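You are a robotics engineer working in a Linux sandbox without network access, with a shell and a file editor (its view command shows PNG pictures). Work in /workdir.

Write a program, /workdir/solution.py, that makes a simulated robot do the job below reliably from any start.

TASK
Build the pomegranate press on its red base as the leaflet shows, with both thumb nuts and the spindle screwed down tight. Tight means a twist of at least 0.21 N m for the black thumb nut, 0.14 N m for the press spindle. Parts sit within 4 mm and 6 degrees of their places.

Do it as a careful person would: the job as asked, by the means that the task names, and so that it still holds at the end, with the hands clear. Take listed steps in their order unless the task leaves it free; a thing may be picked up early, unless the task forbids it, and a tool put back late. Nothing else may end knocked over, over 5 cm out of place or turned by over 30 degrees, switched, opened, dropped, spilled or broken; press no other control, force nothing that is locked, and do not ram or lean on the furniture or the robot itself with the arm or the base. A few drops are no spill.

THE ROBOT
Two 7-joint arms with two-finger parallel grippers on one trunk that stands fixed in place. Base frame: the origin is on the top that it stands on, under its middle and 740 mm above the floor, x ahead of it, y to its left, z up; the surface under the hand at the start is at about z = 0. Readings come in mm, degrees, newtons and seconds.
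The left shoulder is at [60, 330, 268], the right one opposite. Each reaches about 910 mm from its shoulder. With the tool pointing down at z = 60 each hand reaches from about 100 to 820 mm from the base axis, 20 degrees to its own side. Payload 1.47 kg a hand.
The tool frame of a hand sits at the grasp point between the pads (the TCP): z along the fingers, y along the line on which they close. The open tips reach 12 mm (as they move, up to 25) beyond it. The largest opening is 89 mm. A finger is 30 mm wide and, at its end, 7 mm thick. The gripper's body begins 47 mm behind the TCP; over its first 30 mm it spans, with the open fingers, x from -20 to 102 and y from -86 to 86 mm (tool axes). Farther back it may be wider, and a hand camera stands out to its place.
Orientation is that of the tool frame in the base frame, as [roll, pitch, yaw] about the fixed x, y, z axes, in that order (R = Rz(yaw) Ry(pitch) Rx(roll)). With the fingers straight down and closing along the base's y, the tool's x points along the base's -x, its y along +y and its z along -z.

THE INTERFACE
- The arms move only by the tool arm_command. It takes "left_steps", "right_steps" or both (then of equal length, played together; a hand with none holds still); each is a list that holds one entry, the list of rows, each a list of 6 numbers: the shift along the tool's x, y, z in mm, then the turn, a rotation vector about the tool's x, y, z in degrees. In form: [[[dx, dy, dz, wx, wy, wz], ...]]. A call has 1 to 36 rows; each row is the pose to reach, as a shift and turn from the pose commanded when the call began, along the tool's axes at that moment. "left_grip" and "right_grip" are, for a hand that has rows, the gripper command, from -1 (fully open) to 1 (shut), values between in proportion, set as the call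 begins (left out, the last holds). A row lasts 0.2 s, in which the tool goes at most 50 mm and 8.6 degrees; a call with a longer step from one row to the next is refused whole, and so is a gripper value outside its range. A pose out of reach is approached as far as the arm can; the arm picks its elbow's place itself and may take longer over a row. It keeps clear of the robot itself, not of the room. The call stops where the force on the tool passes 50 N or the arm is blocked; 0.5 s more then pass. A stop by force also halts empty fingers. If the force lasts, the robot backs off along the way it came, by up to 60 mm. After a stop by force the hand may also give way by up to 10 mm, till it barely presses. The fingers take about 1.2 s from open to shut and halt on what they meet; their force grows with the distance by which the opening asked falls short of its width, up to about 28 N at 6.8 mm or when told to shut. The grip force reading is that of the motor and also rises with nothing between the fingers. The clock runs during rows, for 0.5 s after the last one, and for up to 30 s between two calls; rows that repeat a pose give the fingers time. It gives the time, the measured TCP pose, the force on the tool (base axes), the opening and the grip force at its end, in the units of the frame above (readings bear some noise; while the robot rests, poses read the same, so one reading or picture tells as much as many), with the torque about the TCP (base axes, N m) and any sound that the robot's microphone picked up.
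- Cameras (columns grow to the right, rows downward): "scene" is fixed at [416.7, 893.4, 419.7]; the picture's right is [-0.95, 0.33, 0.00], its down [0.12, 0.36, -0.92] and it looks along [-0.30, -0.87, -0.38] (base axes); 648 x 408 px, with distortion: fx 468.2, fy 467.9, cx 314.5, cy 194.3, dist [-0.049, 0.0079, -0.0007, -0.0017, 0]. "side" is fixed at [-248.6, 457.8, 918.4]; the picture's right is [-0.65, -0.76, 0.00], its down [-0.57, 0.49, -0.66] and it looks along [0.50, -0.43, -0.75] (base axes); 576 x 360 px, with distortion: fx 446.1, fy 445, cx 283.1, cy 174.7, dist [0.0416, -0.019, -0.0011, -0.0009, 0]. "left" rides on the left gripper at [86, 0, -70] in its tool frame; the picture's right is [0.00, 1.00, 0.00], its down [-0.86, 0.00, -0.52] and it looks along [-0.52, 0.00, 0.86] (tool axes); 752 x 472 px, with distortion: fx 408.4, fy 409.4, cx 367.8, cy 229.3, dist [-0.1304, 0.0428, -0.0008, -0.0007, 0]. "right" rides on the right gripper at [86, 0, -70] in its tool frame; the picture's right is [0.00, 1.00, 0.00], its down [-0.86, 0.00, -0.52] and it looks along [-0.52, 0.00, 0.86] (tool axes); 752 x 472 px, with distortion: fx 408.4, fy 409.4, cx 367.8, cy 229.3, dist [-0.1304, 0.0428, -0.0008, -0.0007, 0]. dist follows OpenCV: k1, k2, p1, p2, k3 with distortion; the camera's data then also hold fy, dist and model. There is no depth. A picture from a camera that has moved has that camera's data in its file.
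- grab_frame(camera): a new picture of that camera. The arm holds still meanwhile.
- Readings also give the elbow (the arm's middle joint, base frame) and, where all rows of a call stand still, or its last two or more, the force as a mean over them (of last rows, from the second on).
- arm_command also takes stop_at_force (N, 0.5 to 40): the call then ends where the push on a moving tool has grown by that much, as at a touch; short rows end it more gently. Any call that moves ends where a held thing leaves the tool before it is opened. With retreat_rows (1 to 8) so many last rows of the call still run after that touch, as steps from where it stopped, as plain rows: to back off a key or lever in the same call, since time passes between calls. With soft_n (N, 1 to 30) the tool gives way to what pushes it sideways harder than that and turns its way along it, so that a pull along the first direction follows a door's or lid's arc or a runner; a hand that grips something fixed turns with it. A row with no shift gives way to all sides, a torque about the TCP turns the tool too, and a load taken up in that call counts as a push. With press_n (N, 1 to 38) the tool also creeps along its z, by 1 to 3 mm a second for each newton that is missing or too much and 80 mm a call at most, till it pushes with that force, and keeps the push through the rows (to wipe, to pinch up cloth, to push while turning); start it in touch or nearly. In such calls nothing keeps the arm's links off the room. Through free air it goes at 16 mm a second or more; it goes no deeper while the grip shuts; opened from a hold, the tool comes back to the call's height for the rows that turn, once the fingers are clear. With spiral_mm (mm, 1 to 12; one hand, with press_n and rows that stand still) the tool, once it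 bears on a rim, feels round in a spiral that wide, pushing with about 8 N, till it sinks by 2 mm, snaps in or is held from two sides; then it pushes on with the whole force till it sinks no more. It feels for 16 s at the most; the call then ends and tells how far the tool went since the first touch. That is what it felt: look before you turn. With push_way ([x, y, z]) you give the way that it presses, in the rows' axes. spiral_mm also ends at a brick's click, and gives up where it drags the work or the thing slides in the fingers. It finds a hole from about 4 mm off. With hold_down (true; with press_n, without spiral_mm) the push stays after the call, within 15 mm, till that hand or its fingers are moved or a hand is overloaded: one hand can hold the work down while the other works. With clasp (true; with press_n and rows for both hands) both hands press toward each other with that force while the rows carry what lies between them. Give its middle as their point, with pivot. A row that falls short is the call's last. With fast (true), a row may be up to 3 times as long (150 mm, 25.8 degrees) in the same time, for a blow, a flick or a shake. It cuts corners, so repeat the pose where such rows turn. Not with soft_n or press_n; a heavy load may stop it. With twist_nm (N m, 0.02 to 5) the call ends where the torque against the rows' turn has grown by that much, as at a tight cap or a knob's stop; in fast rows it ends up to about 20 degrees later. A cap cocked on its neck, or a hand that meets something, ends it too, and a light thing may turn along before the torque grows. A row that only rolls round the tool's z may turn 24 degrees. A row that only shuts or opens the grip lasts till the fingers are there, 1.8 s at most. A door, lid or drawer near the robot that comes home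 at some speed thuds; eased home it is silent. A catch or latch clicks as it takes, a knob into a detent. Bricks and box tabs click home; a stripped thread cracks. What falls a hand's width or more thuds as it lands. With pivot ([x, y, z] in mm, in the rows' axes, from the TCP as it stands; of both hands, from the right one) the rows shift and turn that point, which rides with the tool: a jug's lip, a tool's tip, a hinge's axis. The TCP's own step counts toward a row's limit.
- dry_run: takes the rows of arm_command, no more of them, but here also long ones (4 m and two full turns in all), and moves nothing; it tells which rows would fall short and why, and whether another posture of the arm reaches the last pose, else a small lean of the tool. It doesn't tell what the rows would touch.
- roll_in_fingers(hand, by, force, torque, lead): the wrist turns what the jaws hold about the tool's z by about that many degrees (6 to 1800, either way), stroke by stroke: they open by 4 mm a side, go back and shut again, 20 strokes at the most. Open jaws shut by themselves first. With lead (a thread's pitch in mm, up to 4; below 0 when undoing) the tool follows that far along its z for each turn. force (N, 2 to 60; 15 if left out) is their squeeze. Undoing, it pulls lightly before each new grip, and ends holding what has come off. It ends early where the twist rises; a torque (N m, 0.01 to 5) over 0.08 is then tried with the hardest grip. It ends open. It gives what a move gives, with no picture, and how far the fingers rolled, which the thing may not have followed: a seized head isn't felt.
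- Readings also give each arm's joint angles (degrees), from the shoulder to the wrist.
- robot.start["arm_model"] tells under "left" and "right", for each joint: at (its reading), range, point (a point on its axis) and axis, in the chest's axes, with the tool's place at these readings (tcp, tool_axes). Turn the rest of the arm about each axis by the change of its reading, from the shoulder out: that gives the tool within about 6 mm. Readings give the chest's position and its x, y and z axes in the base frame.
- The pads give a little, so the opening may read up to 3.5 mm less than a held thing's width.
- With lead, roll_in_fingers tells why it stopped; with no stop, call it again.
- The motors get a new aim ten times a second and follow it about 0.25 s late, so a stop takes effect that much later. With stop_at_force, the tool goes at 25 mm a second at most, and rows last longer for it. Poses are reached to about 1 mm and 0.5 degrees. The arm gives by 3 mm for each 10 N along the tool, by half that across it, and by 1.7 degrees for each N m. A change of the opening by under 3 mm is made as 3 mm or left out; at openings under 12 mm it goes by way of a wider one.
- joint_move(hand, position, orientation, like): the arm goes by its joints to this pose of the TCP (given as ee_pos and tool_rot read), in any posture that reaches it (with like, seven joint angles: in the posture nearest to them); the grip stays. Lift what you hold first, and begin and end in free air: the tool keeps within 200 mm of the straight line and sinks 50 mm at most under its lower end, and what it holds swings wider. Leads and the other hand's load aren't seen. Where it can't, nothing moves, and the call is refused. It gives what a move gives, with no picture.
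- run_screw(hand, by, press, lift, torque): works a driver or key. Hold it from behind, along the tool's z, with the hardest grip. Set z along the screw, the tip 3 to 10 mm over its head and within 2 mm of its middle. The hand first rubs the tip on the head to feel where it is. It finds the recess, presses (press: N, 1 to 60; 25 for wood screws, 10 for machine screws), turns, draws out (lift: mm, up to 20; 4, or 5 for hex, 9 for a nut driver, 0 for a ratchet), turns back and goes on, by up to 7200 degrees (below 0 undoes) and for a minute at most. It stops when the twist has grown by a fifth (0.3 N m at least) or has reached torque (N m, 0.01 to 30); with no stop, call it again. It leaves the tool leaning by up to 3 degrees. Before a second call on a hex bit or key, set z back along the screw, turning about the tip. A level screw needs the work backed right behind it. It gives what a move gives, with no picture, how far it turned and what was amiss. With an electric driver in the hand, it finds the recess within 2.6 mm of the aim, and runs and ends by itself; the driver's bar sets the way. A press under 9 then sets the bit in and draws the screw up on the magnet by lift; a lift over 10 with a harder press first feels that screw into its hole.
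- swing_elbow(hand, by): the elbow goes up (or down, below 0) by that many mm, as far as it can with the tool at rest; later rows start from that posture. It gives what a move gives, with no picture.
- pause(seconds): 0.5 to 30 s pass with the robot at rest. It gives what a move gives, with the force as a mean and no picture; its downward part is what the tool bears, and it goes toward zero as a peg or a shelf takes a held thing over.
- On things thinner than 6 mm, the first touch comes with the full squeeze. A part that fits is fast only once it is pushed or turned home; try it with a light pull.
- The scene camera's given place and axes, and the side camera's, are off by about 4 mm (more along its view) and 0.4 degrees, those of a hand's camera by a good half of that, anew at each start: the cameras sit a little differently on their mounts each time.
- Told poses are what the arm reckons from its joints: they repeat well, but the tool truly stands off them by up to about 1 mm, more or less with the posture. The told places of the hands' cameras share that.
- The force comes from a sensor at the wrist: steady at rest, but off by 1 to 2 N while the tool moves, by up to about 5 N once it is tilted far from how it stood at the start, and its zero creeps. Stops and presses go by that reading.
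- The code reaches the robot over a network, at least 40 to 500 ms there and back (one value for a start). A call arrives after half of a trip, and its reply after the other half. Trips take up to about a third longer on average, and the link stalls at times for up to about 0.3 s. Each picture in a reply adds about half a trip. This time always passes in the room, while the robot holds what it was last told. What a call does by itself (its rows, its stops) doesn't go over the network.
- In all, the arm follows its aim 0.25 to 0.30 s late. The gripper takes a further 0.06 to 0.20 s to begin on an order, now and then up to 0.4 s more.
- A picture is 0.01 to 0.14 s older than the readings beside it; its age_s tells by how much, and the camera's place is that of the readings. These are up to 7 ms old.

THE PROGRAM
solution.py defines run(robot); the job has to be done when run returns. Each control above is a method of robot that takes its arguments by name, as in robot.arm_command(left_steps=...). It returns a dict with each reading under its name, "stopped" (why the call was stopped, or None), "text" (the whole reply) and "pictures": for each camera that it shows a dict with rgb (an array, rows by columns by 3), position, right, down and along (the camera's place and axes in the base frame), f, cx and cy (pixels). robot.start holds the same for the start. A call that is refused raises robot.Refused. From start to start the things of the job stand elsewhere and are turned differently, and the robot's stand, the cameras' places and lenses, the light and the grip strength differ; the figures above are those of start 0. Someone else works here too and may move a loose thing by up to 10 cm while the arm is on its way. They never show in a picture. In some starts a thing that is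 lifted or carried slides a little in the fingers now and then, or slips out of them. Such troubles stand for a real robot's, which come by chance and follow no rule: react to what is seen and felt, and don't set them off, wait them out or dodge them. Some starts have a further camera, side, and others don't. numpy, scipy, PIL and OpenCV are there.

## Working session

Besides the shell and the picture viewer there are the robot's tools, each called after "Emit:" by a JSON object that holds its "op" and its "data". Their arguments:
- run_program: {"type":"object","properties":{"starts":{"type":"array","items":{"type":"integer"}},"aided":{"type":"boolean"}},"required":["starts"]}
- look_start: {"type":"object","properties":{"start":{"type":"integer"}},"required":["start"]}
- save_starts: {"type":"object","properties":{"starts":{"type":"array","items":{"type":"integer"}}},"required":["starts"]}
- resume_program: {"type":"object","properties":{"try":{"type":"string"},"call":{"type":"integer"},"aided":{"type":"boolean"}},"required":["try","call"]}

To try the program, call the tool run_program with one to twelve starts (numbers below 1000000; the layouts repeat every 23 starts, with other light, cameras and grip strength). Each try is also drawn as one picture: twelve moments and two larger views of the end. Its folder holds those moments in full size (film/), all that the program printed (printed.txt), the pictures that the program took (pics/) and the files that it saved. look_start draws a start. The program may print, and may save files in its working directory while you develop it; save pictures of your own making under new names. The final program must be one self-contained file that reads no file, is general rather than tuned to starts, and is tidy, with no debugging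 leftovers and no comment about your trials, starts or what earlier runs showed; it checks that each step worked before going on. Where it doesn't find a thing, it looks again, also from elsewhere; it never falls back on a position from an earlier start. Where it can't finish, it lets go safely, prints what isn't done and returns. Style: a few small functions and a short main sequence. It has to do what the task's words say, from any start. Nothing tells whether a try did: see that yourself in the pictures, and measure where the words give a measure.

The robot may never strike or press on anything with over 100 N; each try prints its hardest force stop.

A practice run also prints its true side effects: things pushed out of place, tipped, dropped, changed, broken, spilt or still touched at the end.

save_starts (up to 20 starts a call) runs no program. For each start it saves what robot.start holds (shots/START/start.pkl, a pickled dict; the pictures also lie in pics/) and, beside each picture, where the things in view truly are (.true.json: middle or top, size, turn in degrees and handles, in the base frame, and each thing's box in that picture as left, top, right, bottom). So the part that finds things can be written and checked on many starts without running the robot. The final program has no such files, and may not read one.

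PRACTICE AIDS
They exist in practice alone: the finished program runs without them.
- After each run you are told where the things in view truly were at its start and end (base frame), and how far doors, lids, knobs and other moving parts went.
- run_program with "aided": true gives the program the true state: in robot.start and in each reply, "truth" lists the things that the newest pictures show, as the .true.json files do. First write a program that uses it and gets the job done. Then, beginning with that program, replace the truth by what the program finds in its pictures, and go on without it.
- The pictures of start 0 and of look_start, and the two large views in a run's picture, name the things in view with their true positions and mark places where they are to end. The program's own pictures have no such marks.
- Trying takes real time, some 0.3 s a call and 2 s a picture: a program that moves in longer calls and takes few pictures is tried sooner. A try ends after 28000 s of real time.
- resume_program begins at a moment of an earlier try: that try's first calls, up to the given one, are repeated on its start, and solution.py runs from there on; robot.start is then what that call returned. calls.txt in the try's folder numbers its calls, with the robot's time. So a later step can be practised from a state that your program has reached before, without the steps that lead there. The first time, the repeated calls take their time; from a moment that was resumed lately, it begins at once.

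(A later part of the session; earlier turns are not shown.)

```bash
cd /workdir; cat src/f_bench.py src/g_job.py
```

```text
# ---------------------------------------------------------------- the bench

SURVEY = {'right': [(220, 0, 150), (420, 0, 130), (230, -200, 150), (380, -300, 90)],
          'left': [(220, 130, 180), (420, 150, 180), (350, 370, 180)]}
SURVEY_SHIFTS = [(0, 0), (45, 40), (-30, -45)]
SEARCH_ORDER = [BRIDGE, CROSSBAR, SPOUT, BASKET, BLACK, BRASS, PLUNGER, NUT, SPINDLE, BEAKER]
ACROSS, ASLANT = (90, -90, 60, -60), (45, -45, 135, -135)
TRUNK = np.vstack([post(0, 0, 58, 0, 80), post(35, 0, 42, 0, 115), post(0, 0, 30, 0, 500)])


class Bench:
    """The two arms and what is known to stand on the table."""

    def __init__(self, robot):
        self.arms = [Arm(robot, 'right'), Arm(robot, 'left')]
        self.todo, self.base, self.built, self.loose = list(STEPS), None, [], []
        self.surveys, self.leaflet_foot = 0, 0
        self.inspector = None       # the arm that measured the press last

    def other(self, arm):
        return self.arms[arm is self.arms[0]]

    def use(self, arm):
        """Sends the other arm out of the way."""
        self.other(arm).jump(PARKED[self.other(arm).side])

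    def things(self):
        return [self.base, *self.built, *self.loose]

    def parts(self, shape):
        return [thing for thing in self.loose if thing.shape is shape]

    def needed(self, shape):
        return sum(step.shape is shape for step in self.todo)

    def seat(self, step):
        return self.base.pose @ pose(step.along, 0, step.seat)

    def obstacles(self, arm):
        """Points that this arm has to keep clear of."""
        leaflet = [(self.leaflet_foot + .72 * z, self.base.pose[1, 3] + aside, z + 5)
                   for z in range(0, 270, 15) for aside in range(-280, 270, 20)]
        columns = [post(*arm.shoulder, 60, 0, 330), post(*self.other(arm).shoulder, 145, 0, 700)]
        return np.vstack([TRUNK, leaflet, *columns, *map(surface, self.things())])

    def move_press(self, shift):
        for thing in [self.base, *self.built]:
            thing.pose = shift @ thing.pose

    def check_press(self, views):
        """Refines where the press is, by its crossbar once that is on, and tells whether it is still about there."""
        mark = next((thing for thing in self.built if thing.shape is CROSSBAR), self.base)
        T, quality = fit_placed(views, mark.shape, mark.pose, [thing for thing in self.built if thing is not mark])
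        if quality > SEEN:
            self.move_press(T @ inv(mark.pose))
        return quality > SEEN

    def find_press(self, views):
        found = find(views, BASE, 1, [])
        if not found:
            raise Trouble('the base is not in sight')
        poses = [pose(*found[0].pose[:2, 3], yaw=heading(found[0].pose) + yaw) for yaw in (0, 180)]
        self.base = self.base or Thing(BASE, poses[0])
        self.move_press(min(poses, key=lambda T: abs(wrap(heading(T) - heading(self.base.pose)))) @ inv(self.base.pose))

    def survey(self):
        """Looks over the table with both hands, from other places each time, and finds the base and loose parts."""
        dx, dy = SURVEY_SHIFTS[self.surveys % len(SURVEY_SHIFTS)]
        self.surveys, self.inspector, views = self.surveys + 1, None, []
        for arm in self.arms[::-1]:
            self.use(arm)
            for x, y, yaw in SURVEY[arm.side]:
                arm.jump(pointing_down(x + dx, y + dy, 300, yaw, 25))
                views.append(arm.look())
        if not (self.base and self.check_press(views)):
            self.find_press(views)
        self.loose = []
        for shape in filter(self.needed, SEARCH_ORDER):
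            self.loose += find(views, shape, self.needed(shape), self.things())
        self.loose += find(views, CROWN, 2, self.things())
        # The leaflet leans back from behind the farthest thing in front of the base.
        x, y = self.base.pose[:2, 3]
        ahead = [thing.pose[0, 3] for thing in self.loose if abs(thing.pose[1, 3] - y) < 190]
        self.leaflet_foot = max(self.leaflet_foot, max([x + 100, *ahead]) + 35)

    def look_at_press(self, arm, yaws):
        self.use(arm)
        poses = [pointing_down(*self.base.pose[:2, 3], 300, heading(self.base.pose) + yaw, 8) for yaw in yaws]
        arm.jump(max(poses, key=lambda T: min(arm.slack(T), 10)))
        return arm.look()

    def inspect(self, arm):
        """Measures the press with the hand that is to work on it."""
        if self.inspector is not arm and not self.check_press([self.look_at_press(arm, ACROSS)]):
            raise Trouble('the press is not where it was')
        self.inspector = arm


# ---------------------------------------------------------------- planning a grasp

def carry_height(grasp):
    return max(230 + grasp[2, 3], 255)


def roomiest(arm, poses, opening, obstacles, top, wrist=None):
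    """The score and index of the hand pose with most room that the arm can reach, also from the height top."""
    boxes, best = hand_boxes(opening), (-np.inf, None)
    for room, k in sorted(((clearance(T, boxes, obstacles), k) for k, T in enumerate(poses)), reverse=True):
        if room <= max(best[0], -8):
            break
        slack = min(arm.slack(poses[k]), arm.slack(at_height(poses[k], top)))
        if slack > 0:
            off = 0 if wrist is None else abs(arm.sense * arm.angles_for(poses[k])[6] - wrist)
            best = max(best, (room + .4 * min(0, slack - 15) - .2 * off - 6 * arm.mishaps_near(poses[k]), k))
    return best


def grasp_options(bench, step, part, arm):
    """Ways for this arm to take the part and to turn it on its seat, each as (score, grasp, yaw on the base)."""
    obstacles = bench.obstacles(arm)
    turns = (0, 180) if step.shape in BARS else range(0, 360, 10)
    for lean in step.leans:
        grasps = [pointing_down(0, 0, step.grip_height, yaw, lean) @ inv(pads(step.width))
                  for yaw in step.yaws or range(0, 360, 10)]
        top = carry_height(grasps[0])
        for group in [[grasp] for grasp in grasps] if step.yaws else [grasps]:
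            taking, k = roomiest(arm, [part.pose @ grasp for grasp in group], step.width + step.play, obstacles, top)
            if k is None:
                continue
            poses = [bench.seat(step) @ pose(yaw=yaw) @ group[k] for yaw in turns]
            placing, i = roomiest(arm, poses, step.width + 10, obstacles, top, -130 if step.pitch else None)
            if step.pitch:
                placing = min(placing, *(clearance(T, hand_boxes(step.width), obstacles) for T in poses[::2]))
            if i is not None:
                yield min(taking, placing + 8) - .1 * abs(lean) + (arm is bench.inspector), group[k], turns[i]


# ---------------------------------------------------------------- handling one part

class Job:
    """One go at fitting a part to the press."""

    def __init__(self, bench, step):
        if not bench.parts(step.shape):
            raise Trouble('it is not in sight')
        self.bench, self.step = bench, step
        self.part = min(bench.parts(step.shape), key=lambda thing: apart(thing.pose, bench.seat(step)))
        bench.loose.remove(self.part)
        options = [(*option, arm) for arm in bench.arms if bench.other(arm).polar(self.part.pose)[0] > 270
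                   for option in grasp_options(bench, step, self.part, arm)]
        if not options:
            raise Trouble('there is no room for the hand')
        _, self.grasp, self.yaw, self.arm = max(options, key=lambda option: option[0])
        self.top = carry_height(self.grasp)
        self.held = None            # the part's pose in the tool frame while it is gripped
        self.place = None           # the pose that it is to have, as seen from above
        self.fitted = False

    @property
    def level(self):
        """The height of the held part's underside."""
        return (self.arm.pose @ self.held)[2, 3]

    @property
    def slant(self):
        return tilt(self.arm.pose @ self.held)

    def goal(self, z):
        """The hand pose that has the part upright over its seat, with its underside at height z."""
        return at_height(self.place, z) @ inv(self.held)

    def gripping(self):
        return abs(self.arm.read('grip_width') - self.step.width) < 4.5

    def measure(self):
        """Looks how the part lies in the fingers now, and returns the view."""
        view = self.arm.look()
        if not self.gripping():
            raise Trouble('it is not in the fingers')
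        T, quality = fit_held(view, self.step.shape, view.hand @ self.held, view.hand @ pads(self.step.width))
        if quality > SEEN:
            self.held = inv(view.hand) @ T
        return view

    def take(self):
        """Comes down over the part, looking again at each stage, and grips it."""
        arm, part, step = self.arm, self.part, self.step
        arm.jump(at_height(part.pose @ self.grasp, self.top))
        arm.grip(step.width + step.play)
        for above in (step.shape.height - step.grip_height + 55, 28, 0):
            if not arm.move(raised(part.pose @ self.grasp, above), stop_at_force=7):
                raise Trouble('something is in the way of the hand')
            T, quality = fit_upright([arm.look()], step.shape, part.pose, self.bench.things())
            if quality < SEEN:
                raise Trouble('it is not where it was')
            part.pose = T
        arm.move(part.pose @ self.grasp)
        arm.grip(0)
        if not self.gripping():
            raise Trouble('the fingers missed it')
        self.held = inv(self.grasp)

    def sidestep(self):
        """The shift that lets hand and part rise with most room, for they may be under the arm's own shoulder."""
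        arm, obstacles = self.arm, self.bench.obstacles(self.arm)
        corners = surface(Thing(self.step.shape, np.eye(4)))
        box = np.column_stack([corners.min(0).clip(None, 0), corners.max(0)]).reshape(1, 6)
        shoulder, boxes = np.vstack([obstacles, post(*arm.shoulder, 90, 130, 350)]), hand_boxes(self.step.width)

        def room(shift):
            way = [at_height(shift @ arm.aim, z) for z in np.linspace(arm.aim[2, 3] + 30, self.top, 6)]
            return min(min(clearance(T @ self.held, box, shoulder), clearance(T, boxes, obstacles), arm.slack(T), 10)
                       for T in way) - norm(shift[:3, 3]) / 20

        return max([pose()] + [pose(*direction(a) * d) for a in range(0, 360, 45) for d in (25, 50)], key=room)

    def lift(self):
        arm = self.arm
        if not (arm.move(raised(arm.aim, 35), step=10) and arm.move(raised(self.sidestep() @ arm.aim, 30))
                and arm.move(at_height(arm.aim, self.top))):
            raise Trouble('lifting it was stopped')
        self.measure()
        if self.slant > 10 or arm.pose[2, 3] - self.level > self.grasp[2, 3] + 4.5:
            raise Trouble('it has slid in the fingers')

    def carry(self):
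        """Takes the part over its seat and measures, in one picture, both it and what it goes onto."""
        arm, bench, onto = self.arm, self.bench, self.step.onto
        self.place = at_height(bench.seat(self.step), 0) @ pose(yaw=self.yaw)
        if not arm.swing(at_height(self.place @ self.grasp, self.top), bench.obstacles(arm)):
            raise Trouble('carrying it was stopped')
        view = self.measure()
        if self.slant > 10:
            raise Trouble('it has tipped in the fingers')
        if onto:
            guess = next((thing.pose for thing in bench.things() if thing.shape is onto), self.place)
            others = [thing for thing in bench.built if thing.shape is not onto]
            T, quality = fit_placed([view], onto, guess, [Thing(self.step.shape, view.hand @ self.held), *others])
            if quality < SEEN:
                raise Trouble('the press is not where it was')
            self.place = pose(*T[:2, 3], yaw=heading(self.place) + heading(T) - heading(guess))

    def align(self):
        """Brings the part upright and centred just above its entry."""
        for _ in range(3):
            if not self.arm.move(self.goal(self.step.entry + 10), stop_at_force=7):
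                raise Trouble('something is in the way over the press')
            self.measure()
            off = to_row(inv(self.place) @ self.arm.pose @ self.held)
            if norm(off[:2]) < 1 and norm(off[3:]) < .8:
                return

    def feel_round(self, z):
        """Slides the part in a small spiral, pressing it lightly on the edge that it has met at height z."""
        self.arm.move(self.goal(z + 1))
        spiral = [pose(*direction(30 * k) * (.4 + .04 * k)) @ self.goal(z - 1.2) for k in range(36)]
        self.arm.follow(spiral, stop_at_force=6)

    def enter(self, z):
        """Lowers the part past an edge to height z. A bar that catches at one end tips rather than pushes back."""
        bar = self.step.shape in BARS
        for _ in range(3):
            went = self.arm.move(self.goal(z), stop_at_force=5)
            if bar or not went:
                self.measure()
            if went and not (bar and self.slant > 1.3):
                return True
            self.feel_round(self.level + bar * ROD * np.radians(self.slant))
        return False

    def set_down(self, idle):
        """Lowers the part the rest of the way, yielding if it binds, and tells whether it rests at its height."""
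        arm, rest = self.arm, self.step.rest
        for _ in range(4):
            if self.level > rest + 20:
                arm.move(raised(arm.aim, rest + 5 - self.level), stop_at_force=10)
            if arm.move(raised(arm.aim, rest - 7 - self.level), stop_at_force=5):
                return False
            if abs(self.level - rest) < 2.2:
                return True
            arm.move(raised(arm.aim, 1.5))
            arm.move(pose(*((arm.force - idle)[:2] / 4).clip(-1, 1)) @ arm.aim)
            self.measure()
        return False

    def insert(self):
        """Puts the part onto its rods or into its hole. The rods have a second edge a little below their tips."""
        step = self.step
        stages = sorted({max(step.entry - depth, step.rest + 3) for depth in (6, 13)}, reverse=True)
        for _ in range(4):
            self.align()
            idle = self.arm.force
            if all(map(self.enter, stages)) and self.set_down(idle) and (not step.pitch or self.start_thread()):
                return
            if not self.arm.move(raised(self.arm.aim, step.entry + 10 - self.level), stop_at_force=20):
                raise Trouble('it is stuck part way')
        raise Trouble('it does not go into its place')

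    def turn_about_part(self, angle, **options):
        centre = pose(*(self.arm.aim @ self.held)[:2, 3])
        turns = np.linspace(0, angle, int(abs(angle) / 8) + 2)[1:]
        return self.arm.follow([centre @ pose(yaw=-a) @ inv(centre) @ self.arm.aim for a in turns], **options)

    def start_thread(self):
        """Gives the first turn under a light push, and tells whether the thread then holds against a pull."""
        arm, start = self.arm, self.arm.wrist
        downward = arm.pose[:3, :3].T @ (0, 0, -1)
        self.turn_about_part(100 - start, press_n=4, push_way=downward.tolist(), twist_nm=.2)
        arm.aim = at_height(arm.aim, arm.pose[2, 3] - 2.5)
        pressed = arm.pose[2, 3]
        arm.move(raised(arm.aim, 6), step=2)
        if arm.pose[2, 3] - pressed < 1.5:
            return arm.move(raised(arm.aim, -3.5))
        arm.move(raised(arm.aim, 5))
        self.turn_about_part(start - arm.wrist)
        return False

    def regrip(self, z):
        """Takes a new, upright grip half a turn back, and returns the torque sensor's zero."""
        arm = self.arm
        arm.grip(self.step.width + 14)
        arm.roll(-180, 22.5)
        arm.settle()
        self.held = inv(self.grasp)
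        arm.move(pointing_down(*self.place[:2, 3], z + self.grasp[2, 3], heading(arm.aim)))
        zero = arm.read('ft_torque')[2]
        arm.grip(0)
        if not self.gripping():
            raise Trouble('the fingers lost it on its thread')
        return zero

    def wrench(self, zero):
        """Turns on in small steps while the twist lasts, and tells whether it has reached the step's torque."""
        arm, twists = self.arm, [0]
        while arm.wrist < 155 and (len(twists) < 5 or max(twists[-3:]) > .08):
            arm.roll(3 if twists[-1] < .17 else 1.5, 3)
            twists.append(arm.read('ft_torque')[2] - zero)
            if twists[-1] > self.step.torque:
                return True
        return False

    def screw_down(self):
        arm, step = self.arm, self.step
        turned, zero, tight = 220, 0, False
        while not tight:
            if turned > 2 * THREAD_TURN:
                raise Trouble('it does not come tight')
            if arm.wrist > 20:
                zero = self.regrip(max(step.seat, step.rest - step.pitch * turned / 360))
            start, far = arm.wrist, turned < THREAD_TURN - 500
            if not arm.roll(max(90 - start, 30), 22.5 if far else 5, twist_nm=.2 if far else .1):
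                if not arm.reading['stopped']:
                    raise Trouble('the hand cannot turn it there')
                tight = self.wrench(zero)
            turned += max(arm.wrist - start, 30)
        if turned < THREAD_TURN - 700:
            raise Trouble('it binds before it is down')

    def release(self):
        """Lets go and takes the hand straight up."""
        arm = self.arm
        if self.held is not None:
            self.part.pose, self.held = arm.pose @ self.held, None
            arm.grip(self.step.width + (6 if self.step.shape is PLUNGER else 10))
        if arm.aim[2, 3] < CLEAR_HEIGHT - 3:
            arm.move(raised(arm.aim, 30), step=15)
            arm.move(at_height(arm.aim, max(arm.aim[2, 3], CLEAR_HEIGHT)))
        arm.grip(89)

    def put_back(self):
        """After trouble, returns the part, if it is still held and comes free, to where it was taken from."""
        arm, origin = self.arm, self.part.pose
        arm.mishaps.append(arm.pose)
        if self.held is not None and self.gripping():
            back = origin @ (inv(self.held) if tilt(origin @ self.grasp @ self.held) < 15 else self.grasp)
            arm.move(at_height(arm.aim, self.top), stop_at_force=20)
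            if not arm.reading['stopped']:
                arm.swing(at_height(origin @ self.grasp, self.top), self.bench.obstacles(arm))
                for above in 50, -3:
                    if self.gripping():
                        arm.move(raised(back, above), stop_at_force=7)
        self.release()

    def run(self):
        self.bench.inspect(self.arm)
        self.take()
        self.lift()
        self.carry()
        self.insert()
        if self.step.pitch:
            self.screw_down()
        self.release()
        self.fitted = True

    def check(self):
        """Looks whether the part has stayed in its place, and then counts it as part of the press."""
        bench, step = self.bench, self.step
        guess = pose(*bench.seat(step)[:3, 3], yaw=heading(self.part.pose))
        for yaws in ACROSS, ASLANT:
            view = bench.look_at_press(self.arm, yaws)
            self.part.pose, quality = fit_placed([view], step.shape, guess, bench.things())
            if quality > SEEN and apart(self.part.pose, guess) < 3.5:
                bench.built.append(self.part)
                bench.inspector = self.arm if yaws is ACROSS and bench.check_press([view]) else None
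                return
        raise Trouble('it does not sit in its place')


# ---------------------------------------------------------------- the main sequence

def fit_part(bench, step):
    """Fits one part, looking over the whole table again whenever something goes wrong."""
    job = None
    for attempt in range(6):
        try:
            if attempt or not bench.parts(step.shape):
                bench.survey()
            if not (job and job.fitted and len(bench.parts(step.shape)) < bench.needed(step.shape)):
                job = Job(bench, step)
                job.run()
            job.check()
            return True
        except Trouble as trouble:
            print(f'{step.shape.name}: {trouble}')
            if job:
                job.put_back()
    return False


def run(robot):
    bench = Bench(robot)
    while bench.todo and fit_part(bench, bench.todo[0]):
        print(f'{bench.todo.pop(0).shape.name}: in place')
    for arm in bench.arms:
        with suppress(Trouble):
            arm.jump(PARKED[arm.side])
    print('Not done: ' + ', '.join(step.shape.name for step in bench.todo) if bench.todo else 'The press is built.')
```

```bash
cd /workdir; cat dev/hooks.py dev/build.sh dev/tr.sh dev/seg.sh dev/t_pic.py dev/lib.py; ls dev runs; cat dev/x_probe.py
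```

```text
# ======== dev hooks
import pickle, sys, time, traceback
np.set_printoptions(precision=1, suppress=True, linewidth=250)
LOG = []; _out = open('trace.txt', 'w'); _print = print
def tr(*a): _print(*a, file=_out, flush=True)
def print(*a): tr('#####', *a, round(time.time() - _W0)); _print(*a)
def _who(n=2):
    f = sys._getframe(n); o = []
    while f and len(o) < 2:
        if f.f_code.co_name not in ('move', 'follow', 'roll', 'g', 'look', '<lambda>', 'fit_upright', 'fit_shape', 'fit_placed'): o.append(f.f_code.co_name)
        f = f.f_back
    return '<'.join(o)
_W0 = time.time()
def _show(s, tag):
    r = s.reading
    if r['t'] > 2700: raise SystemError('too long')
    if 'out of reach' in r['text']: tr([l for l in r['text'].split('\n') if 'out of reach' in l])
    r = s.reading; ex = r['stopped'] or ('OUT OF REACH' if 'out of reach' in r['text'] else '')
    snd = [l for l in r['text'].split('\n') if 'sound' in l.lower() or 'heard' in l.lower()]
    tr(f"  {tag} t={r['t']} {s.side[0]}", s.pose[:3, 3], round(heading(s.pose), 1), 'w', s.read('grip_width'), 'F', s.read('contact_force'), 'M', s.read('ft_torque'), np.round(s.read('joint angles')).astype(int).tolist(), str(ex)[:150], *snd)
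def _wrap(cls, name, after):
    f = getattr(cls, name) if cls else globals()[name]
    def g(*a, **k):
        w = _who(); r = f(*a, **k); after(w, r, *a, **k); return r
    setattr(cls, name, g) if cls else globals().__setitem__(name, g)
_wrap(Arm, 'follow', lambda w, r, s, *a, **k: _show(s, w))
_wrap(Arm, 'move_joints', lambda w, r, s, *a, **k: _show(s, 'joints ' + w))
_lf = open('log.pkl', 'wb')
def _flush():
    if LOG and LOG[-1]: pickle.dump(LOG[-1], _lf); LOG[-1] = None
def _look(w, v, s):
    _flush()
    LOG.append(dict(tag=w, hand=s.side, pic=v.lens, pos=s.read('ee_pos'), rpy=s.read('tool_rot'), w=s.read('grip_width'), truth=s.reading.get('truth'), fits=[]))
    tr(f'  look {len(LOG) - 1}', w, s.pose[:3, 3])
_wrap(Arm, 'look', _look)
def _truth(shape, T):
    key = {'base': 'press base', 'juice beaker': 'beaker'}.get(shape.name, shape.name)
    ts = [t for t in LOG[-1]['truth'] or [] if key in t['name']]
    if not ts: return ''
    c = apply(T, np.array([0, 0, shape.height / 2])); t = min(ts, key=lambda t: norm(c - t['centre']))
    return f"true-> {np.array(t['centre']) - c} tilt {t['tilt']} yaw {t['yaw']}"
def _fit(w, r, views, shape, guess, *a):
    T, q = r; LOG[-1]['fits'].append((shape.name, T, guess, q))
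    tr(f'    fit {w} {shape.name} q={q:.2f}', T[:3, 3], f'yaw {heading(T):.1f} tilt {tilt(T):.1f} moved', T[:3, 3] - guess[:3, 3], to_row(inv(guess) @ T)[3:], _truth(shape, T))
_wrap(None, 'fit_shape', _fit); _wrap(None, 'fit_held', _fit)
_wrap(Job, '__init__', lambda w, r, s, *a: tr('== ', s.step.shape.name, s.arm.side, 'grasp yaw', round(heading(s.grasp)), 'lean', round(tilt(s.grasp @ pose(pitch=180))), 'goal yaw', s.yaw))
_wrap(Job, 'enter', lambda w, r, s, z: tr('    ENTER to', round(z, 1), 'level', round(s.level, 1), r))
_wrap(Job, 'feel_round', lambda w, r, s, z: tr('    FEEL at', round(z, 1), 'level', round(s.level, 1), 'slant', round(s.slant, 1)))
_wrap(Job, 'set_down', lambda w, r, s, z: tr('    DOWN rest', round(s.step.rest, 1), 'level', round(s.level, 1), r))
_wrap(Job, 'start_thread', lambda w, r, s: tr('    THREAD', r))
_wrap(Job, 'wrench', lambda w, r, s, z: tr('    WRENCH', r, 'twist', round(s.arm.read('ft_torque')[2] - z, 3), 'turned', round(sys._getframe(2).f_locals.get('turned', 0))))
_run = run
def run(robot):
    t0 = time.process_time()
    try: _run(robot)
    except Exception: tr(traceback.format_exc()); raise
    finally:
        _flush(); _lf.close(); tr('cpu', time.process_time() - t0)
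#!/bin/bash
cd /workdir; cat src/*.py > solution.py; [ "$1" = final ] || cat dev/hooks.py >> solution.py; python3 -m py_compile solution.py; wc -l solution.py
#!/bin/bash
# usage: tr.sh run 'trouble text' before [after] [nth]
T=/workdir/runs/$1/trace.txt; n=$(grep -n "$2" $T | sed -n ${5:-1}p | cut -d: -f1)
sed -n "$((n-$3)),$((n+${4:-0}))p" $T | grep -v "^  look" | sed 's/ M \[[^]]*\]//; s/stopped in row \([0-9]*\) ([a-z]* hand): the force on the tool changed.*/TOUCH\1/; s/  */ /g' | cut -c1-${W:-200}
#!/bin/bash
# seg.sh RUN 'start pattern' 'end pattern' [nth start]
awk -v a="$2" -v b="$3" -v n="${4:-1}" 'index($0,a){c++} c>=n{print; if(index($0,b))exit}' /workdir/runs/$1/trace.txt | grep -v '  look' | sed -e 's/stopped in row \([0-9]*\).*as much as was asked.*/TOUCH\1/' -e 's/ \[-\?[0-9]*, -\?[0-9]*, -\?[0-9]*, -\?[0-9]*, -\?[0-9]*, -\?[0-9]*, -\?[0-9]*\]//' -e 's/<[a-z_]*//' -e 's/moved.*true/true/' | tr -s ' ' | cut -c1-${W:-170}
from lib import *
ims=[]
for a in sys.argv[2:]:
    r,ks=a.split(':'); L=log(r)
    for k in ks.split(','):
        im=np.ascontiguousarray(L[int(k)]['pic']['rgb'][...,::-1]); cv2.putText(im,f'{r} {k} {L[int(k)]["tag"]}',(10,25),0,.7,(255,255,0),2); ims.append(im)
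    del L
montage(ims,2 if len(ims)<7 else 3,float(sys.argv[1]))
import sys,glob,pickle,os; sys.path.insert(0,'/workdir/dev')
for f in sorted(glob.glob('/workdir/src/*.py')): exec(compile(open(f).read(),f,'exec'))
from data import *
from m import montage
np.set_printoptions(precision=2,suppress=True,linewidth=200)
NAMES={'red press base':BASE,'steel juice beaker':BEAKER,'black spacer':BLACK,'brass spacer':BRASS,'funnel bridge':BRIDGE,'white drip spout':SPOUT,'seed basket':BASKET,'wooden plunger':PLUNGER,'red crossbar':CROSSBAR,'black thumb nut':NUT,'press spindle':SPINDLE,'steel mill crown':CROWN}
def tpose(t): return pose(*t['centre'][:2],t['foot_top_z'][0],yaw=t['yaw'])
def mounts(L):
    return {h:[camera_mount(e['pic'],e['w']) for e in L if e['hand']==h and e['w']>85][0] if 0 else camera_mount(*[(e['pic'],e['w']) for e in L if e['hand']==h][0]) for h in('left','right')}
def view(e,M): return View(e['pic'],pose(*e['pos'],*e['rpy']),M[e['hand']],e['w'])
def draw(v,items,crop=150,scale=2):
    im=cv2.resize(np.ascontiguousarray(v.lens['rgb'][...,::-1]),None,fx=scale,fy=scale,interpolation=cv2.INTER_CUBIC); U=[]
    for E in items:
        if not len(E): continue
        u=(v.pixels(E[:,:3])+.5)*scale-.5; U.append(u)
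        for a in u: cv2.circle(im,(int(round(a[0])),int(round(a[1]))),1,(0,255,0),-1)
    if crop and U:
        u=np.vstack(U); c=((u.min(0)+u.max(0))/2).astype(int); k=crop*scale; im=np.pad(im,((k,k),(k,k),(0,0)))[c[1]:c[1]+2*k,c[0]:c[0]+2*k]
    return im
_log=log
def log(r):
    L=_log(r)
    if r[:3] not in('012','013'): return L
    for h in('left','right'):
        E=[e for e in L if e['hand']==h]; C=[pose(*e['pos'],*e['rpy'])@CAMERA for e in E]
        R=[np.array([e['pic'][k] for k in('right','down','along')]).T for e in E]
        d=np.median([e['pic']['position']-c[:3,3] for e,c in zip(E,C)],0)
        w=Rotation.from_rotvec(np.median([Rotation.from_matrix(r_@c[:3,:3].T).as_rotvec() for r_,c in zip(R,C)],0))
        for e,r_ in zip(E,R):
            T=np.eye(4); T[:3,:3]=(w.inv()*Rotation.from_matrix(r_)).as_matrix(); T[:3,3]=e['pic']['position']-d; T=T@inv(CAMERA)
            e['pos']=T[:3,3]; e['rpy']=Rotation.from_matrix(T[:3,:3]).as_euler('xyz',degrees=True)
    return L
dev:
aided1.py
aided2.py
aided3.py
ba.py
build.sh
cam.py
cams.py
collect.py
data.py
fing.py
fing2.py
hooks.py
kin.py
lib.py
m.py
meas.py
plan_off.py
seg.sh
sheet.py
summ.py
t_base.py
t_bias.py
t_cross.py
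t_dims.py
t_find.py
t_fit.py
t_held.py
t_leaf.py
t_ov.py
t_pic.py
t_plan.py
t_rods.py
t_slip.py
t_slip2.py
t_slip3.py
t_sp.py
t_sp2.py
t_sp3.py
t_sp4.py
t_x.py
tr.sh
x_probe.py

runs:
003_start0
004_start7
005_start7
006_start10
007_start10
007_start15
008_start0
009_start0
010_start0
011_start0
012_start0
012_start1
013_start12
013_start2
013_start3
013_start5
013_start7
013_start9
014_start0
015_start0
016_start0
016_start10
016_start11
016_start13
016_start15
016_start17
016_start18
016_start20
016_start22
016_start4
016_start6
016_start8
017_start1
017_start12
017_start14
017_start16
017_start18
017_start19
017_start2
017_start21
017_start3
017_start5
017_start7
017_start9
018_start1
019_start1
019_start12
019_start14
019_start16
019_start18
019_start19
019_start2
019_start21
019_start3
019_start5
019_start7
019_start9
020_start1
020_start12
020_start16
020_start3
020_start5
020_start7
020_start9

def _probe(job, idle, zero, level):
    arm = job.arm
    for name, way in (('perp', (0, .3, 0, 0, 0, 0)), ('along', (.3, 0, 0, 0, 0, 0)), ('yaw', (0, 0, 0, 0, 0, .2))):
        if name == 'yaw' and job.step.shape not in BARS: continue
        home = arm.aim; P = at_height(job.place, level); hits = []
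        for sign in 1, -1:
            for k in range(1, 13):
                arm.move(P @ from_row(np.array(way) * sign * k) @ inv(P) @ home)
                off = to_row(inv(P) @ arm.pose @ inv(home) @ P); F = P[:3, :3].T @ (arm.force - idle); M = arm.read('ft_torque')[2] - zero
                tr(f'PROBE {level} {name} {sign * k * max(way):+.1f} told {off[0]:+.2f} {off[1]:+.2f} {off[2]:+.2f} yaw {off[5]:+.2f} F {F[0]:+.1f} {F[1]:+.1f} {F[2]:+.1f} M {M:+.2f}')
                if norm(F[:2]) > 4 or abs(M) > .35: break
            hits.append(sign * k)
            arm.move(home)
        arm.move(P @ from_row(np.array(way) * sum(hits) / 2) @ inv(P) @ home)
def _run(robot):
    bench = Bench(robot); bench.survey()
    x, y = bench.base.pose[:2, 3]
    which = min({(255, 122): 9, (241, 117): 9, (256, 90): 9, (251, 97): 3, (244, 113): 3, (308, 170): 1, (297, 148): 7}.items(), key=lambda kv: np.hypot(kv[0][0] - x, kv[0][1] - y))[1]
    job = Job(bench, STEPS[which if which != 1 else 2]); arm = job.arm
    bench.inspect(arm); job.take(); job.lift(); job.carry()
    for k in range(4):
        job.align(); idle, zero = arm.force, arm.read('ft_torque')[2]
        if job.enter(188.5): break
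        arm.move(raised(arm.aim, 204 - job.level))
        job.place = pose(*direction(120 * k) * .8) @ job.place
    print(arm.reading['text'][-600:])
    _probe(job, idle, zero, 188); job.measure()
    arm.move(raised(arm.aim, -10), stop_at_force=6); tr(arm.reading['stopped']); job.measure()
    _probe(job, idle, zero, 178); job.measure()
    P = at_height(job.place, 188); home = arm.aim
    for d in (.5, 1, 1.5, -.5, -1, -1.5):
        arm.move(raised(home, 10)); arm.move(P @ pose(y=d) @ inv(P) @ raised(home, 10)); F = P[:3, :3].T @ (arm.force - idle)
        ok = arm.move(raised(arm.aim, -10), stop_at_force=5); job.measure()
        tr('PROBE shoulder', d, F, ok, round(job.level, 1), round(job.slant, 1))
```

```bash
cd /workdir; for r in 019_start1 019_start2 019_start3 019_start5; do echo "--- $r"; W=150 dev/seg.sh $r '==  crossbar' 'crossbar: ' | awk '/align/{c++} c>=1' | head -48; done
```

```text
--- 019_start1
 align t=707.1 l [256.2 121.9 227.1] 89.1 w 28.0 F [-0.2, 0.0, -1.5] M [-0.02, -0.02, -0.02] 
 fit measure crossbar q=0.91 [256.4 122.6 203.9] yaw 89.3 tilt 0.7 true-> [-0.4 -0.6 1.1] tilt 0 yaw -91.0
 enter t=710.6 l [255.4 122.2 211.3] 89.6 w 28.0 F [-0.3, 0.0, -1.6] M [-0.01, 0.01, -0.04] 
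 fit measure crossbar q=0.83 [255.6 121.9 188.6] yaw 89.7 tilt 0.4 true-> [0.4 0. 0.4] tilt 0 yaw -90.0
 ENTER to 188 level 188.6 True
 enter t=714.0 l [255.7 121.9 209.5] 89.6 w 28.0 F [-0.1, 0.2, -1.7] M [-0.01, 0.02, -0.02] TOUCH1
 fit measure crossbar q=0.85 [255.6 121.9 186.6] yaw 89.7 tilt 0.1 true-> [ 0.4 -0.9 0.4] tilt 0 yaw -90.0
 feel_round t=717.1 l [255.8 122.7 209.4] 89.5 w 28.0 F [-2.7, 0.4, -0.7] M [0.0, 0.09, -0.05] 
 feel_round t=722.5 l [255.6 122. 207.6] 89.5 w 28.0 F [-2.4, 3.1, -0.7] M [0.01, 0.05, -0.01] TOUCH24
 FEEL at 186.8 level 184.6 slant 0.1
 enter t=723.8 l [255.8 121.9 204.7] 89.5 w 28.0 F [-3.7, 3.0, 0.7] M [0.1, 0.07, 0.02] TOUCH1
 fit measure crossbar q=0.90 [255.7 122.1 181.2] yaw 89.6 tilt 0.5 true-> [ 0.2 -0.1 0.8] tilt 0 yaw -90.0
 feel_round t=726.9 l [255.7 122.1 204.4] 89.5 w 28.0 F [-6.0, 1.8, -1.8] M [0.14, 0.12, 0.03] 
 feel_round t=729.6 l [255.6 122.1 204.2] 89.5 w 28.0 F [-0.7, 0.8, -1.7] M [-0.01, 0.01, 0.01] TOUCH11
 FEEL at 181.8 level 181.1 slant 0.2
 enter t=730.6 l [255.6 122.3 203.9] 89.5 w 28.0 F [0.0, 0.7, -1.7] M [0.0, 0.02, -0.01] TOUCH1
 fit measure crossbar q=0.88 [255.7 122.4 180.4] yaw 89.6 tilt 0.2 true-> [ 0.3 -0.4 0.6] tilt 1 yaw -90.0
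 feel_round t=733.8 l [255.5 122.5 203.8] 89.3 w 28.0 F [-2.4, 2.2, -3.0] M [-0.09, 0.03, 0.16] 
 feel_round t=736.6 l [255.8 122.3 202.2] 89.5 w 28.0 F [-0.2, 5.3, -0.9] M [0.09, 0.0, -0.02] TOUCH11
 FEEL at 180.7 level 179.0 slant 0.2
 ENTER to 181 level 179.0 False
 insert t=738.2 l [255.7 120.8 228. ] 89.4 w 28.0 F [0.3, -0.1, -1.8] M [0.0, 0.04, -0.02] 
 align t=739.0 l [255.3 120.8 226.9] 88.9 w 28.0 F [0.0, 0.1, -1.8] M [-0.03, 0.01, -0.02] 
 fit measure crossbar q=0.89 [255.7 120.9 204.3] yaw 89.0 tilt 0.6 true-> [ 0.3 -1. 0.7] tilt 1 yaw -91.0
 align t=742.2 l [256.3 121.5 227.8] 89.4 w 28.0 F [-0.1, 0.1, -1.7] M [-0.02, 0.0, -0.02] 
 fit measure crossbar q=0.89 [256.3 121.8 204.2] yaw 89.5 tilt 0.1 true-> [-0.3 -0.8 0.8] tilt 0 yaw -90.0
 enter t=745.9 l [255.6 120.9 216.8] 89.4 w 28.0 F [0.0, 0.1, -1.6] M [-0.03, 0.01, -0.01] TOUCH1
 fit measure crossbar q=0.88 [255.9 121.2 193.7] yaw 89.5 tilt 0.3 true-> [ 0.1 -1.2 1.3] tilt 0 yaw -90.0
 feel_round t=749.1 l [256.2 122.4 218.7] 89.4 w 28.0 F [0.0, 0.0, -1.7] M [-0.01, 0.0, -0.02] 
 feel_round t=756.8 l [255. 122.1 215.9] 89.6 w 28.0 F [0.2, 4.7, -1.0] M [0.07, -0.02, -0.03] TOUCH35
 FEEL at 194.1 level 192.4 slant 0.5
 enter t=757.8 l [254.9 121.9 213.4] 89.5 w 28.0 F [-1.0, 2.8, -1.6] M [0.06, 0.01, -0.03] TOUCH1
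 fit measure crossbar q=0.85 [255.2 121.7 190.2] yaw 89.5 tilt 0.2 true-> [ 0.7 -0.7 0.8] tilt 0 yaw -90.0
 feel_round t=761.0 l [256. 122. 213.6] 89.5 w 28.0 F [-1.9, 4.4, -2.4] M [0.07, 0.06, -0.03] 
 feel_round t=765.7 l [255. 122. 212.3] 89.5 w 28.0 F [1.4, 3.5, -1.6] M [0.03, 0.02, -0.04] TOUCH21
 FEEL at 190.5 level 189.3 slant 0.4
 enter t=766.5 l [255.4 122.2 211.8] 89.5 w 28.0 F [-0.1, 1.5, -1.4] M [-0.01, 0.03, 0.0] 
 fit measure crossbar q=0.83 [255.4 121.8 188.3] yaw 89.5 tilt 0.2 true-> [ 0.6 -0.8 0.7] tilt 0 yaw -90.0
 ENTER to 188 level 188.3 True
 enter t=770.0 l [255.7 122. 209.1] 89.5 w 28.0 F [0.2, 0.1, -1.7] M [-0.03, 0.04, -0.02] TOUCH1
 fit measure crossbar q=0.84 [255.8 121.6 186.3] yaw 89.5 tilt 0.1 true-> [ 0.2 -0.6 0.7] tilt 0 yaw -90.0
 feel_round t=773.0 l [255.5 121.9 209.6] 89.5 w 28.0 F [0.2, 0.2, -1.7] M [-0.03, 0.04, -0.02] 
 feel_round t=780.6 l [255.1 122.3 207. ] 89.6 w 28.0 F [1.5, 4.3, -1.7] M [0.08, -0.01, -0.03] TOUCH35
 FEEL at 186.5 level 184.0 slant 0.3
 enter t=781.4 l [255.6 122.2 205.1] 89.6 w 28.0 F [-1.0, 7.3, 0.8] M [0.11, 0.04, -0.05] 
 fit measure crossbar q=0.91 [255.6 122.1 182.1] yaw 89.7 tilt 0.7 true-> [ 0.4 -0. 0.9] tilt 0 yaw -90.0
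 ENTER to 181 level 182.1 True
 set_down t=784.6 l [255.9 122.6 202.2] 89.6 w 28.0 F [-1.0, 3.8, -1.7] M [0.0, 0.0, -0.02] TOUCH1
--- 019_start2
 align t=977.2 l [244.7 104.7 226.4] -83.6 w 28.1 F [0.5, 1.1, -1.7] M [-0.2, 0.08, 0.0] 
 fit measure crossbar q=0.80 [244.8 103.6 203.9] yaw -83.6 tilt 0.7 true-> [0.2 0.3 1.1] tilt 1 yaw 96.0
 enter t=981.6 l [244.8 105.1 210.1] -83.6 w 28.1 F [0.5, 1.0, -1.6] M [-0.18, 0.1, 0.01] 
 fit measure crossbar q=0.79 [245. 104.2 187.7] yaw -83.6 tilt 0.3 true-> [-0. 0.8 1.3] tilt 1 yaw 96.0
 ENTER to 188 level 187.7 True
 enter t=985.8 l [244.7 104.6 203.6] -83.6 w 28.1 F [0.3, 1.0, -1.8] M [-0.19, 0.05, 0.0] 
 fit measure crossbar q=0.82 [244.8 104. 181. ] yaw -83.6 tilt 0.2 true-> [0.2 1. 1. ] tilt 0 yaw 96.0
 ENTER to 181 level 181.0 True
 set_down t=990.6 l [244.9 104.9 193.8] -83.6 w 28.1 F [0.3, 1.3, -1.7] M [-0.22, 0.05, 0.0] TOUCH1
 DOWN rest 172.0 level 171.1 True
 grip t=991.9 l [244.3 105.1 194. ] -83.6 w 37.4 F [0.3, 1.2, -0.1] M [-0.22, 0.05, -0.01] 
 release t=993.2 l [244.7 104.8 224.2] -83.6 w 37.4 F [0.3, 1.0, 0.3] M [-0.19, 0.06, 0.0] 
 release t=994.5 l [244.1 104.7 289.9] -83.6 w 37.4 F [0.2, 0.9, 0.0] M [-0.19, 0.04, -0.01] 
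 grip t=996.4 l [244.1 104.7 289.4] -83.6 w 88.9 F [0.3, 1.0, 0.0] M [-0.19, 0.05, -0.01] 
 joints jump t=1002.3 l [244.4 104.5 300.1] 6.5 w 88.9 F [0.3, 1.0, 0.1] M [-0.19, 0.06, 0.02] 
 fit check crossbar q=0.81 [244.2 104.6 172. ] yaw -83.6 tilt 0.0 true-> [0.8 0.4 0. ] tilt 0 yaw 96.0
 fit check_press crossbar q=0.78 [244.2 104.6 172. ] yaw -83.6 tilt 0.0 true-> [0.8 0.4 0. ] tilt 0 yaw 96.0
##### crossbar: in place 1511
--- 019_start3
 align t=738.3 l [307.6 173.6 226.1] -100.6 w 28.0 F [-0.6, -0.4, -1.8] M [0.08, -0.05, 0.01] 
 fit measure crossbar q=0.87 [307.2 171. 204.2] yaw -100.7 tilt 0.1 true-> [-0.2 1. 0.8] tilt 0 yaw 79.0
 enter t=741.9 l [307.7 173.5 210. ] -100.6 w 28.0 F [-0.8, -0.7, -2.0] M [0.0, -0.1, 0.02] 
 fit measure crossbar q=0.88 [307.3 170.9 188.3] yaw -100.7 tilt 0.2 true-> [-0.3 0.2 0.7] tilt 0 yaw 79.0
 ENTER to 188 level 188.3 True
 enter t=745.6 l [308.1 173.3 208. ] -100.6 w 28.0 F [-0.8, -0.1, -1.7] M [0.03, -0.09, 0.03] TOUCH1
 fit measure crossbar q=0.89 [307.8 170.5 186.2] yaw -100.7 tilt 0.1 true-> [0.2 0.5 0.8] tilt 0 yaw 79.0
 feel_round t=748.9 l [307.9 173.4 208.5] -100.7 w 28.0 F [-0.7, -2.8, -2.2] M [0.01, -0.09, 0.03] 
 feel_round t=754.1 l [307.2 172.7 207.8] -100.6 w 28.0 F [-0.8, 0.5, -0.6] M [0.11, -0.11, 0.04] TOUCH23
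 FEEL at 186.3 level 185.7 slant 0.2
 enter t=755.0 l [307.9 173.3 202.7] -100.7 w 28.0 F [-0.9, -1.1, -1.6] M [-0.01, -0.07, 0.01] 
 fit measure crossbar q=0.87 [307. 170.7 180.3] yaw -100.9 tilt 0.3 true-> [0. 0.4 0.7] tilt 0 yaw 79.0
 ENTER to 181 level 180.3 True
 set_down t=758.7 l [307.8 173.4 193.6] -100.7 w 28.0 F [-0.8, -0.2, -1.9] M [0.02, -0.09, 0.03] TOUCH1
 DOWN rest 172.0 level 171.6 True
 grip t=759.7 l [307.9 173.4 193.7] -100.7 w 37.5 F [-0.6, -0.1, -0.3] M [0.02, -0.06, 0.02] 
 release t=761.0 l [307.9 174. 223.4] -100.6 w 37.5 F [-0.8, -0.2, -0.1] M [0.04, -0.08, 0.03] 
 release t=762.0 l [307.6 173.9 289.8] -100.7 w 37.5 F [-0.7, -0.2, -0.3] M [0.04, -0.08, 0.02] 
 grip t=763.6 l [307.6 173.9 290.3] -100.7 w 88.8 F [-0.5, -0.2, -0.4] M [0.02, -0.05, 0.01] 
 joints jump t=765.6 l [307.4 170.8 300.1] 169.0 w 88.8 F [-1.0, 0.2, 0.1] M [-0.03, -0.11, 0.0] 
 fit check crossbar q=0.88 [307.8 171.4 172. ] yaw -100.8 tilt 0.0 true-> [ 0.2 -0.4 0. ] tilt 0 yaw 79.0
 fit check_press crossbar q=0.85 [307.8 171.4 172. ] yaw -100.8 tilt 0.0 true-> [ 0.2 -0.4 0. ] tilt 0 yaw 79.0
##### crossbar: in place 1289
--- 019_start5
 align t=976.2 l [244.2 114.9 225.4] -95.6 w 28.1 F [0.1, -0.3, -1.6] M [0.02, 0.04, -0.02] 
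 fit measure crossbar q=0.84 [244.1 113.5 204.1] yaw -95.5 tilt 0.2 true-> [-0.1 0.5 0.9] tilt 0 yaw 84.0
 enter t=980.5 l [244.5 114.5 209.9] -95.6 w 28.1 F [0.2, -0.1, -1.9] M [0.01, 0.04, -0.02] 
 fit measure crossbar q=0.85 [244.3 113.1 188. ] yaw -95.5 tilt 0.1 true-> [-0.3 0.9 1. ] tilt 0 yaw 84.0
 ENTER to 188 level 188.0 True
 enter t=984.9 l [244.3 114.8 203.2] -95.6 w 28.1 F [0.2, -1.0, -1.3] M [0.02, 0.06, -0.01] 
 fit measure crossbar q=0.82 [244.1 113.4 180.8] yaw -95.5 tilt 0.1 true-> [-0. 0.6 1.2] tilt 0 yaw 84.0
 ENTER to 181 level 180.8 True
 set_down t=989.5 l [244.5 114.3 193.4] -95.6 w 28.1 F [0.2, -0.3, -1.8] M [0.03, 0.04, -0.02] TOUCH1
 DOWN rest 172.0 level 171.5 True
 grip t=990.8 l [244.5 114.4 193.5] -95.6 w 37.5 F [0.3, -0.2, 0.1] M [0.02, 0.06, -0.02] 
 release t=992.0 l [244.1 115.2 223.1] -95.6 w 37.5 F [0.4, -0.3, 0.1] M [0.04, 0.08, -0.03] 
 release t=993.3 l [243.5 115.1 290. ] -95.5 w 37.5 F [0.3, -0.2, 0.0] M [0.01, 0.07, -0.03] 
 grip t=995.2 l [243.5 115. 289.7] -95.5 w 88.8 F [0.2, -0.3, -0.3] M [0.03, 0.06, -0.03] 
 joints jump t=1001.0 l [244. 113.7 300.1] -5.7 w 88.8 F [0.0, -0.4, 0.0] M [0.04, 0.03, -0.01] 
 fit check crossbar q=0.79 [244.1 113.5 172. ] yaw -95.6 tilt 0.0 true-> [-0.1 0.5 0. ] tilt 0 yaw 84.0
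 fit check_press crossbar q=0.76 [244.1 113.5 172. ] yaw -95.6 tilt 0.0 true-> [-0.1 0.5 0. ] tilt 0 yaw 84.0
##### crossbar: in place 1614
```

```bash
cd /workdir; for r in runs/019_*; do printf "%s " $(basename $r); awk '/^==/{printf " | %s", substr($2,1,5)} /FEEL/{printf "f"} /ENTER.*False/{printf "E"} /DOWN.*False/{printf "D"} /#####/{if($0!~/in place|built/)printf "!"}' $r/trace.txt; echo; done; head -c 3000 runs/019_start1/calls.txt | head -30; grep -c . runs/019_start1/calls.txt
```

```text
019_start1  | juice | black | black | funne | drip | seed | plung | brass | brass | crossfffEfff | thumb | thumb | spind
019_start12  | juice | blackf | black | funne | drip | seed | plung | brassf | brass | crossfffEff | thumb | thumb | spind
019_start14  | juice | blackf | black | funne | drip | seed | plung | brass | brass | cross | thumb | thumb | spind
019_start16  | juice | blackf | black | funnefffEfffEfffEfffE! | funneff | drip | seed | plung | brass | brass! | brassf | crossfffEf | thumb | thumb | spind
019_start18  | juice | blackffffEf | black | funne | drip | seed | plung | brassf | brassf | cross! | cross! | cross! | cross! | cross! | cross!!
019_start19  | juice | blackf | black | funne | drip | seed | plung | brass | brass | crossfffEfffEfffEfffE! | crossfffEf | thumb | thumb | spind
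019_start2  | juice | black | black | funne | drip! | drip | seed | plung | brass | brass | cross | thumb | thumb! | thumb | spind
019_start21  | juice | black | black | funne | drip | seed | plung | brass | brass | crossfffffEfffEfffEffffE! | crossfffEffffE | thumb | thumb | spind
019_start3  | juice | blackf | black | funne | drip | seed | plung | brass | brassf | crossf | thumb | thumb | spind
019_start5  | juice | blackf | black | funnefffEffffEff | drip | seed | plung | brassf | brassf | cross | thumb | thumb | spind
019_start7  | juice | blackfDDfDD! | blackff | black | funne | drip | seed | plung | brassf | brass | cross! | crossfffEfffEfffEffffE! | crossfffEfffEfffEfffE! | crossfffffEfffEfffEfffffE! | cross! | crossffffEf | thumb | thumb | spind! | spind
019_start9  | juice | blackf | black | funne | drip | seed | plung! | plung | brassf | brassf | crossfffEfffEfffEfffE! | crossf | thumb | thumb | spind
1 0.9 s arm_command
2 6.3 s joint_move
3 7.1 s arm_command
4 12.4 s joint_move
5 13.4 s pause
6 13.5 s grab_frame
7 15.3 s joint_move
8 16.4 s pause
9 16.4 s grab_frame
10 18.4 s joint_move
11 19.4 s pause
12 19.5 s grab_frame
13 22.7 s joint_move
14 25.6 s joint_move
15 26.7 s pause
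16 26.8 s grab_frame
17 29.1 s joint_move
18 30.2 s pause
19 30.2 s grab_frame
20 33.2 s joint_move
21 34.3 s pause
22 34.3 s grab_frame
23 36.1 s joint_move
24 37.1 s pause
25 37.2 s grab_frame
26 72.6 s joint_move
27 73.7 s pause
28 73.8 s grab_frame
29 76.3 s joint_move
30 77.1 s arm_command
821
```

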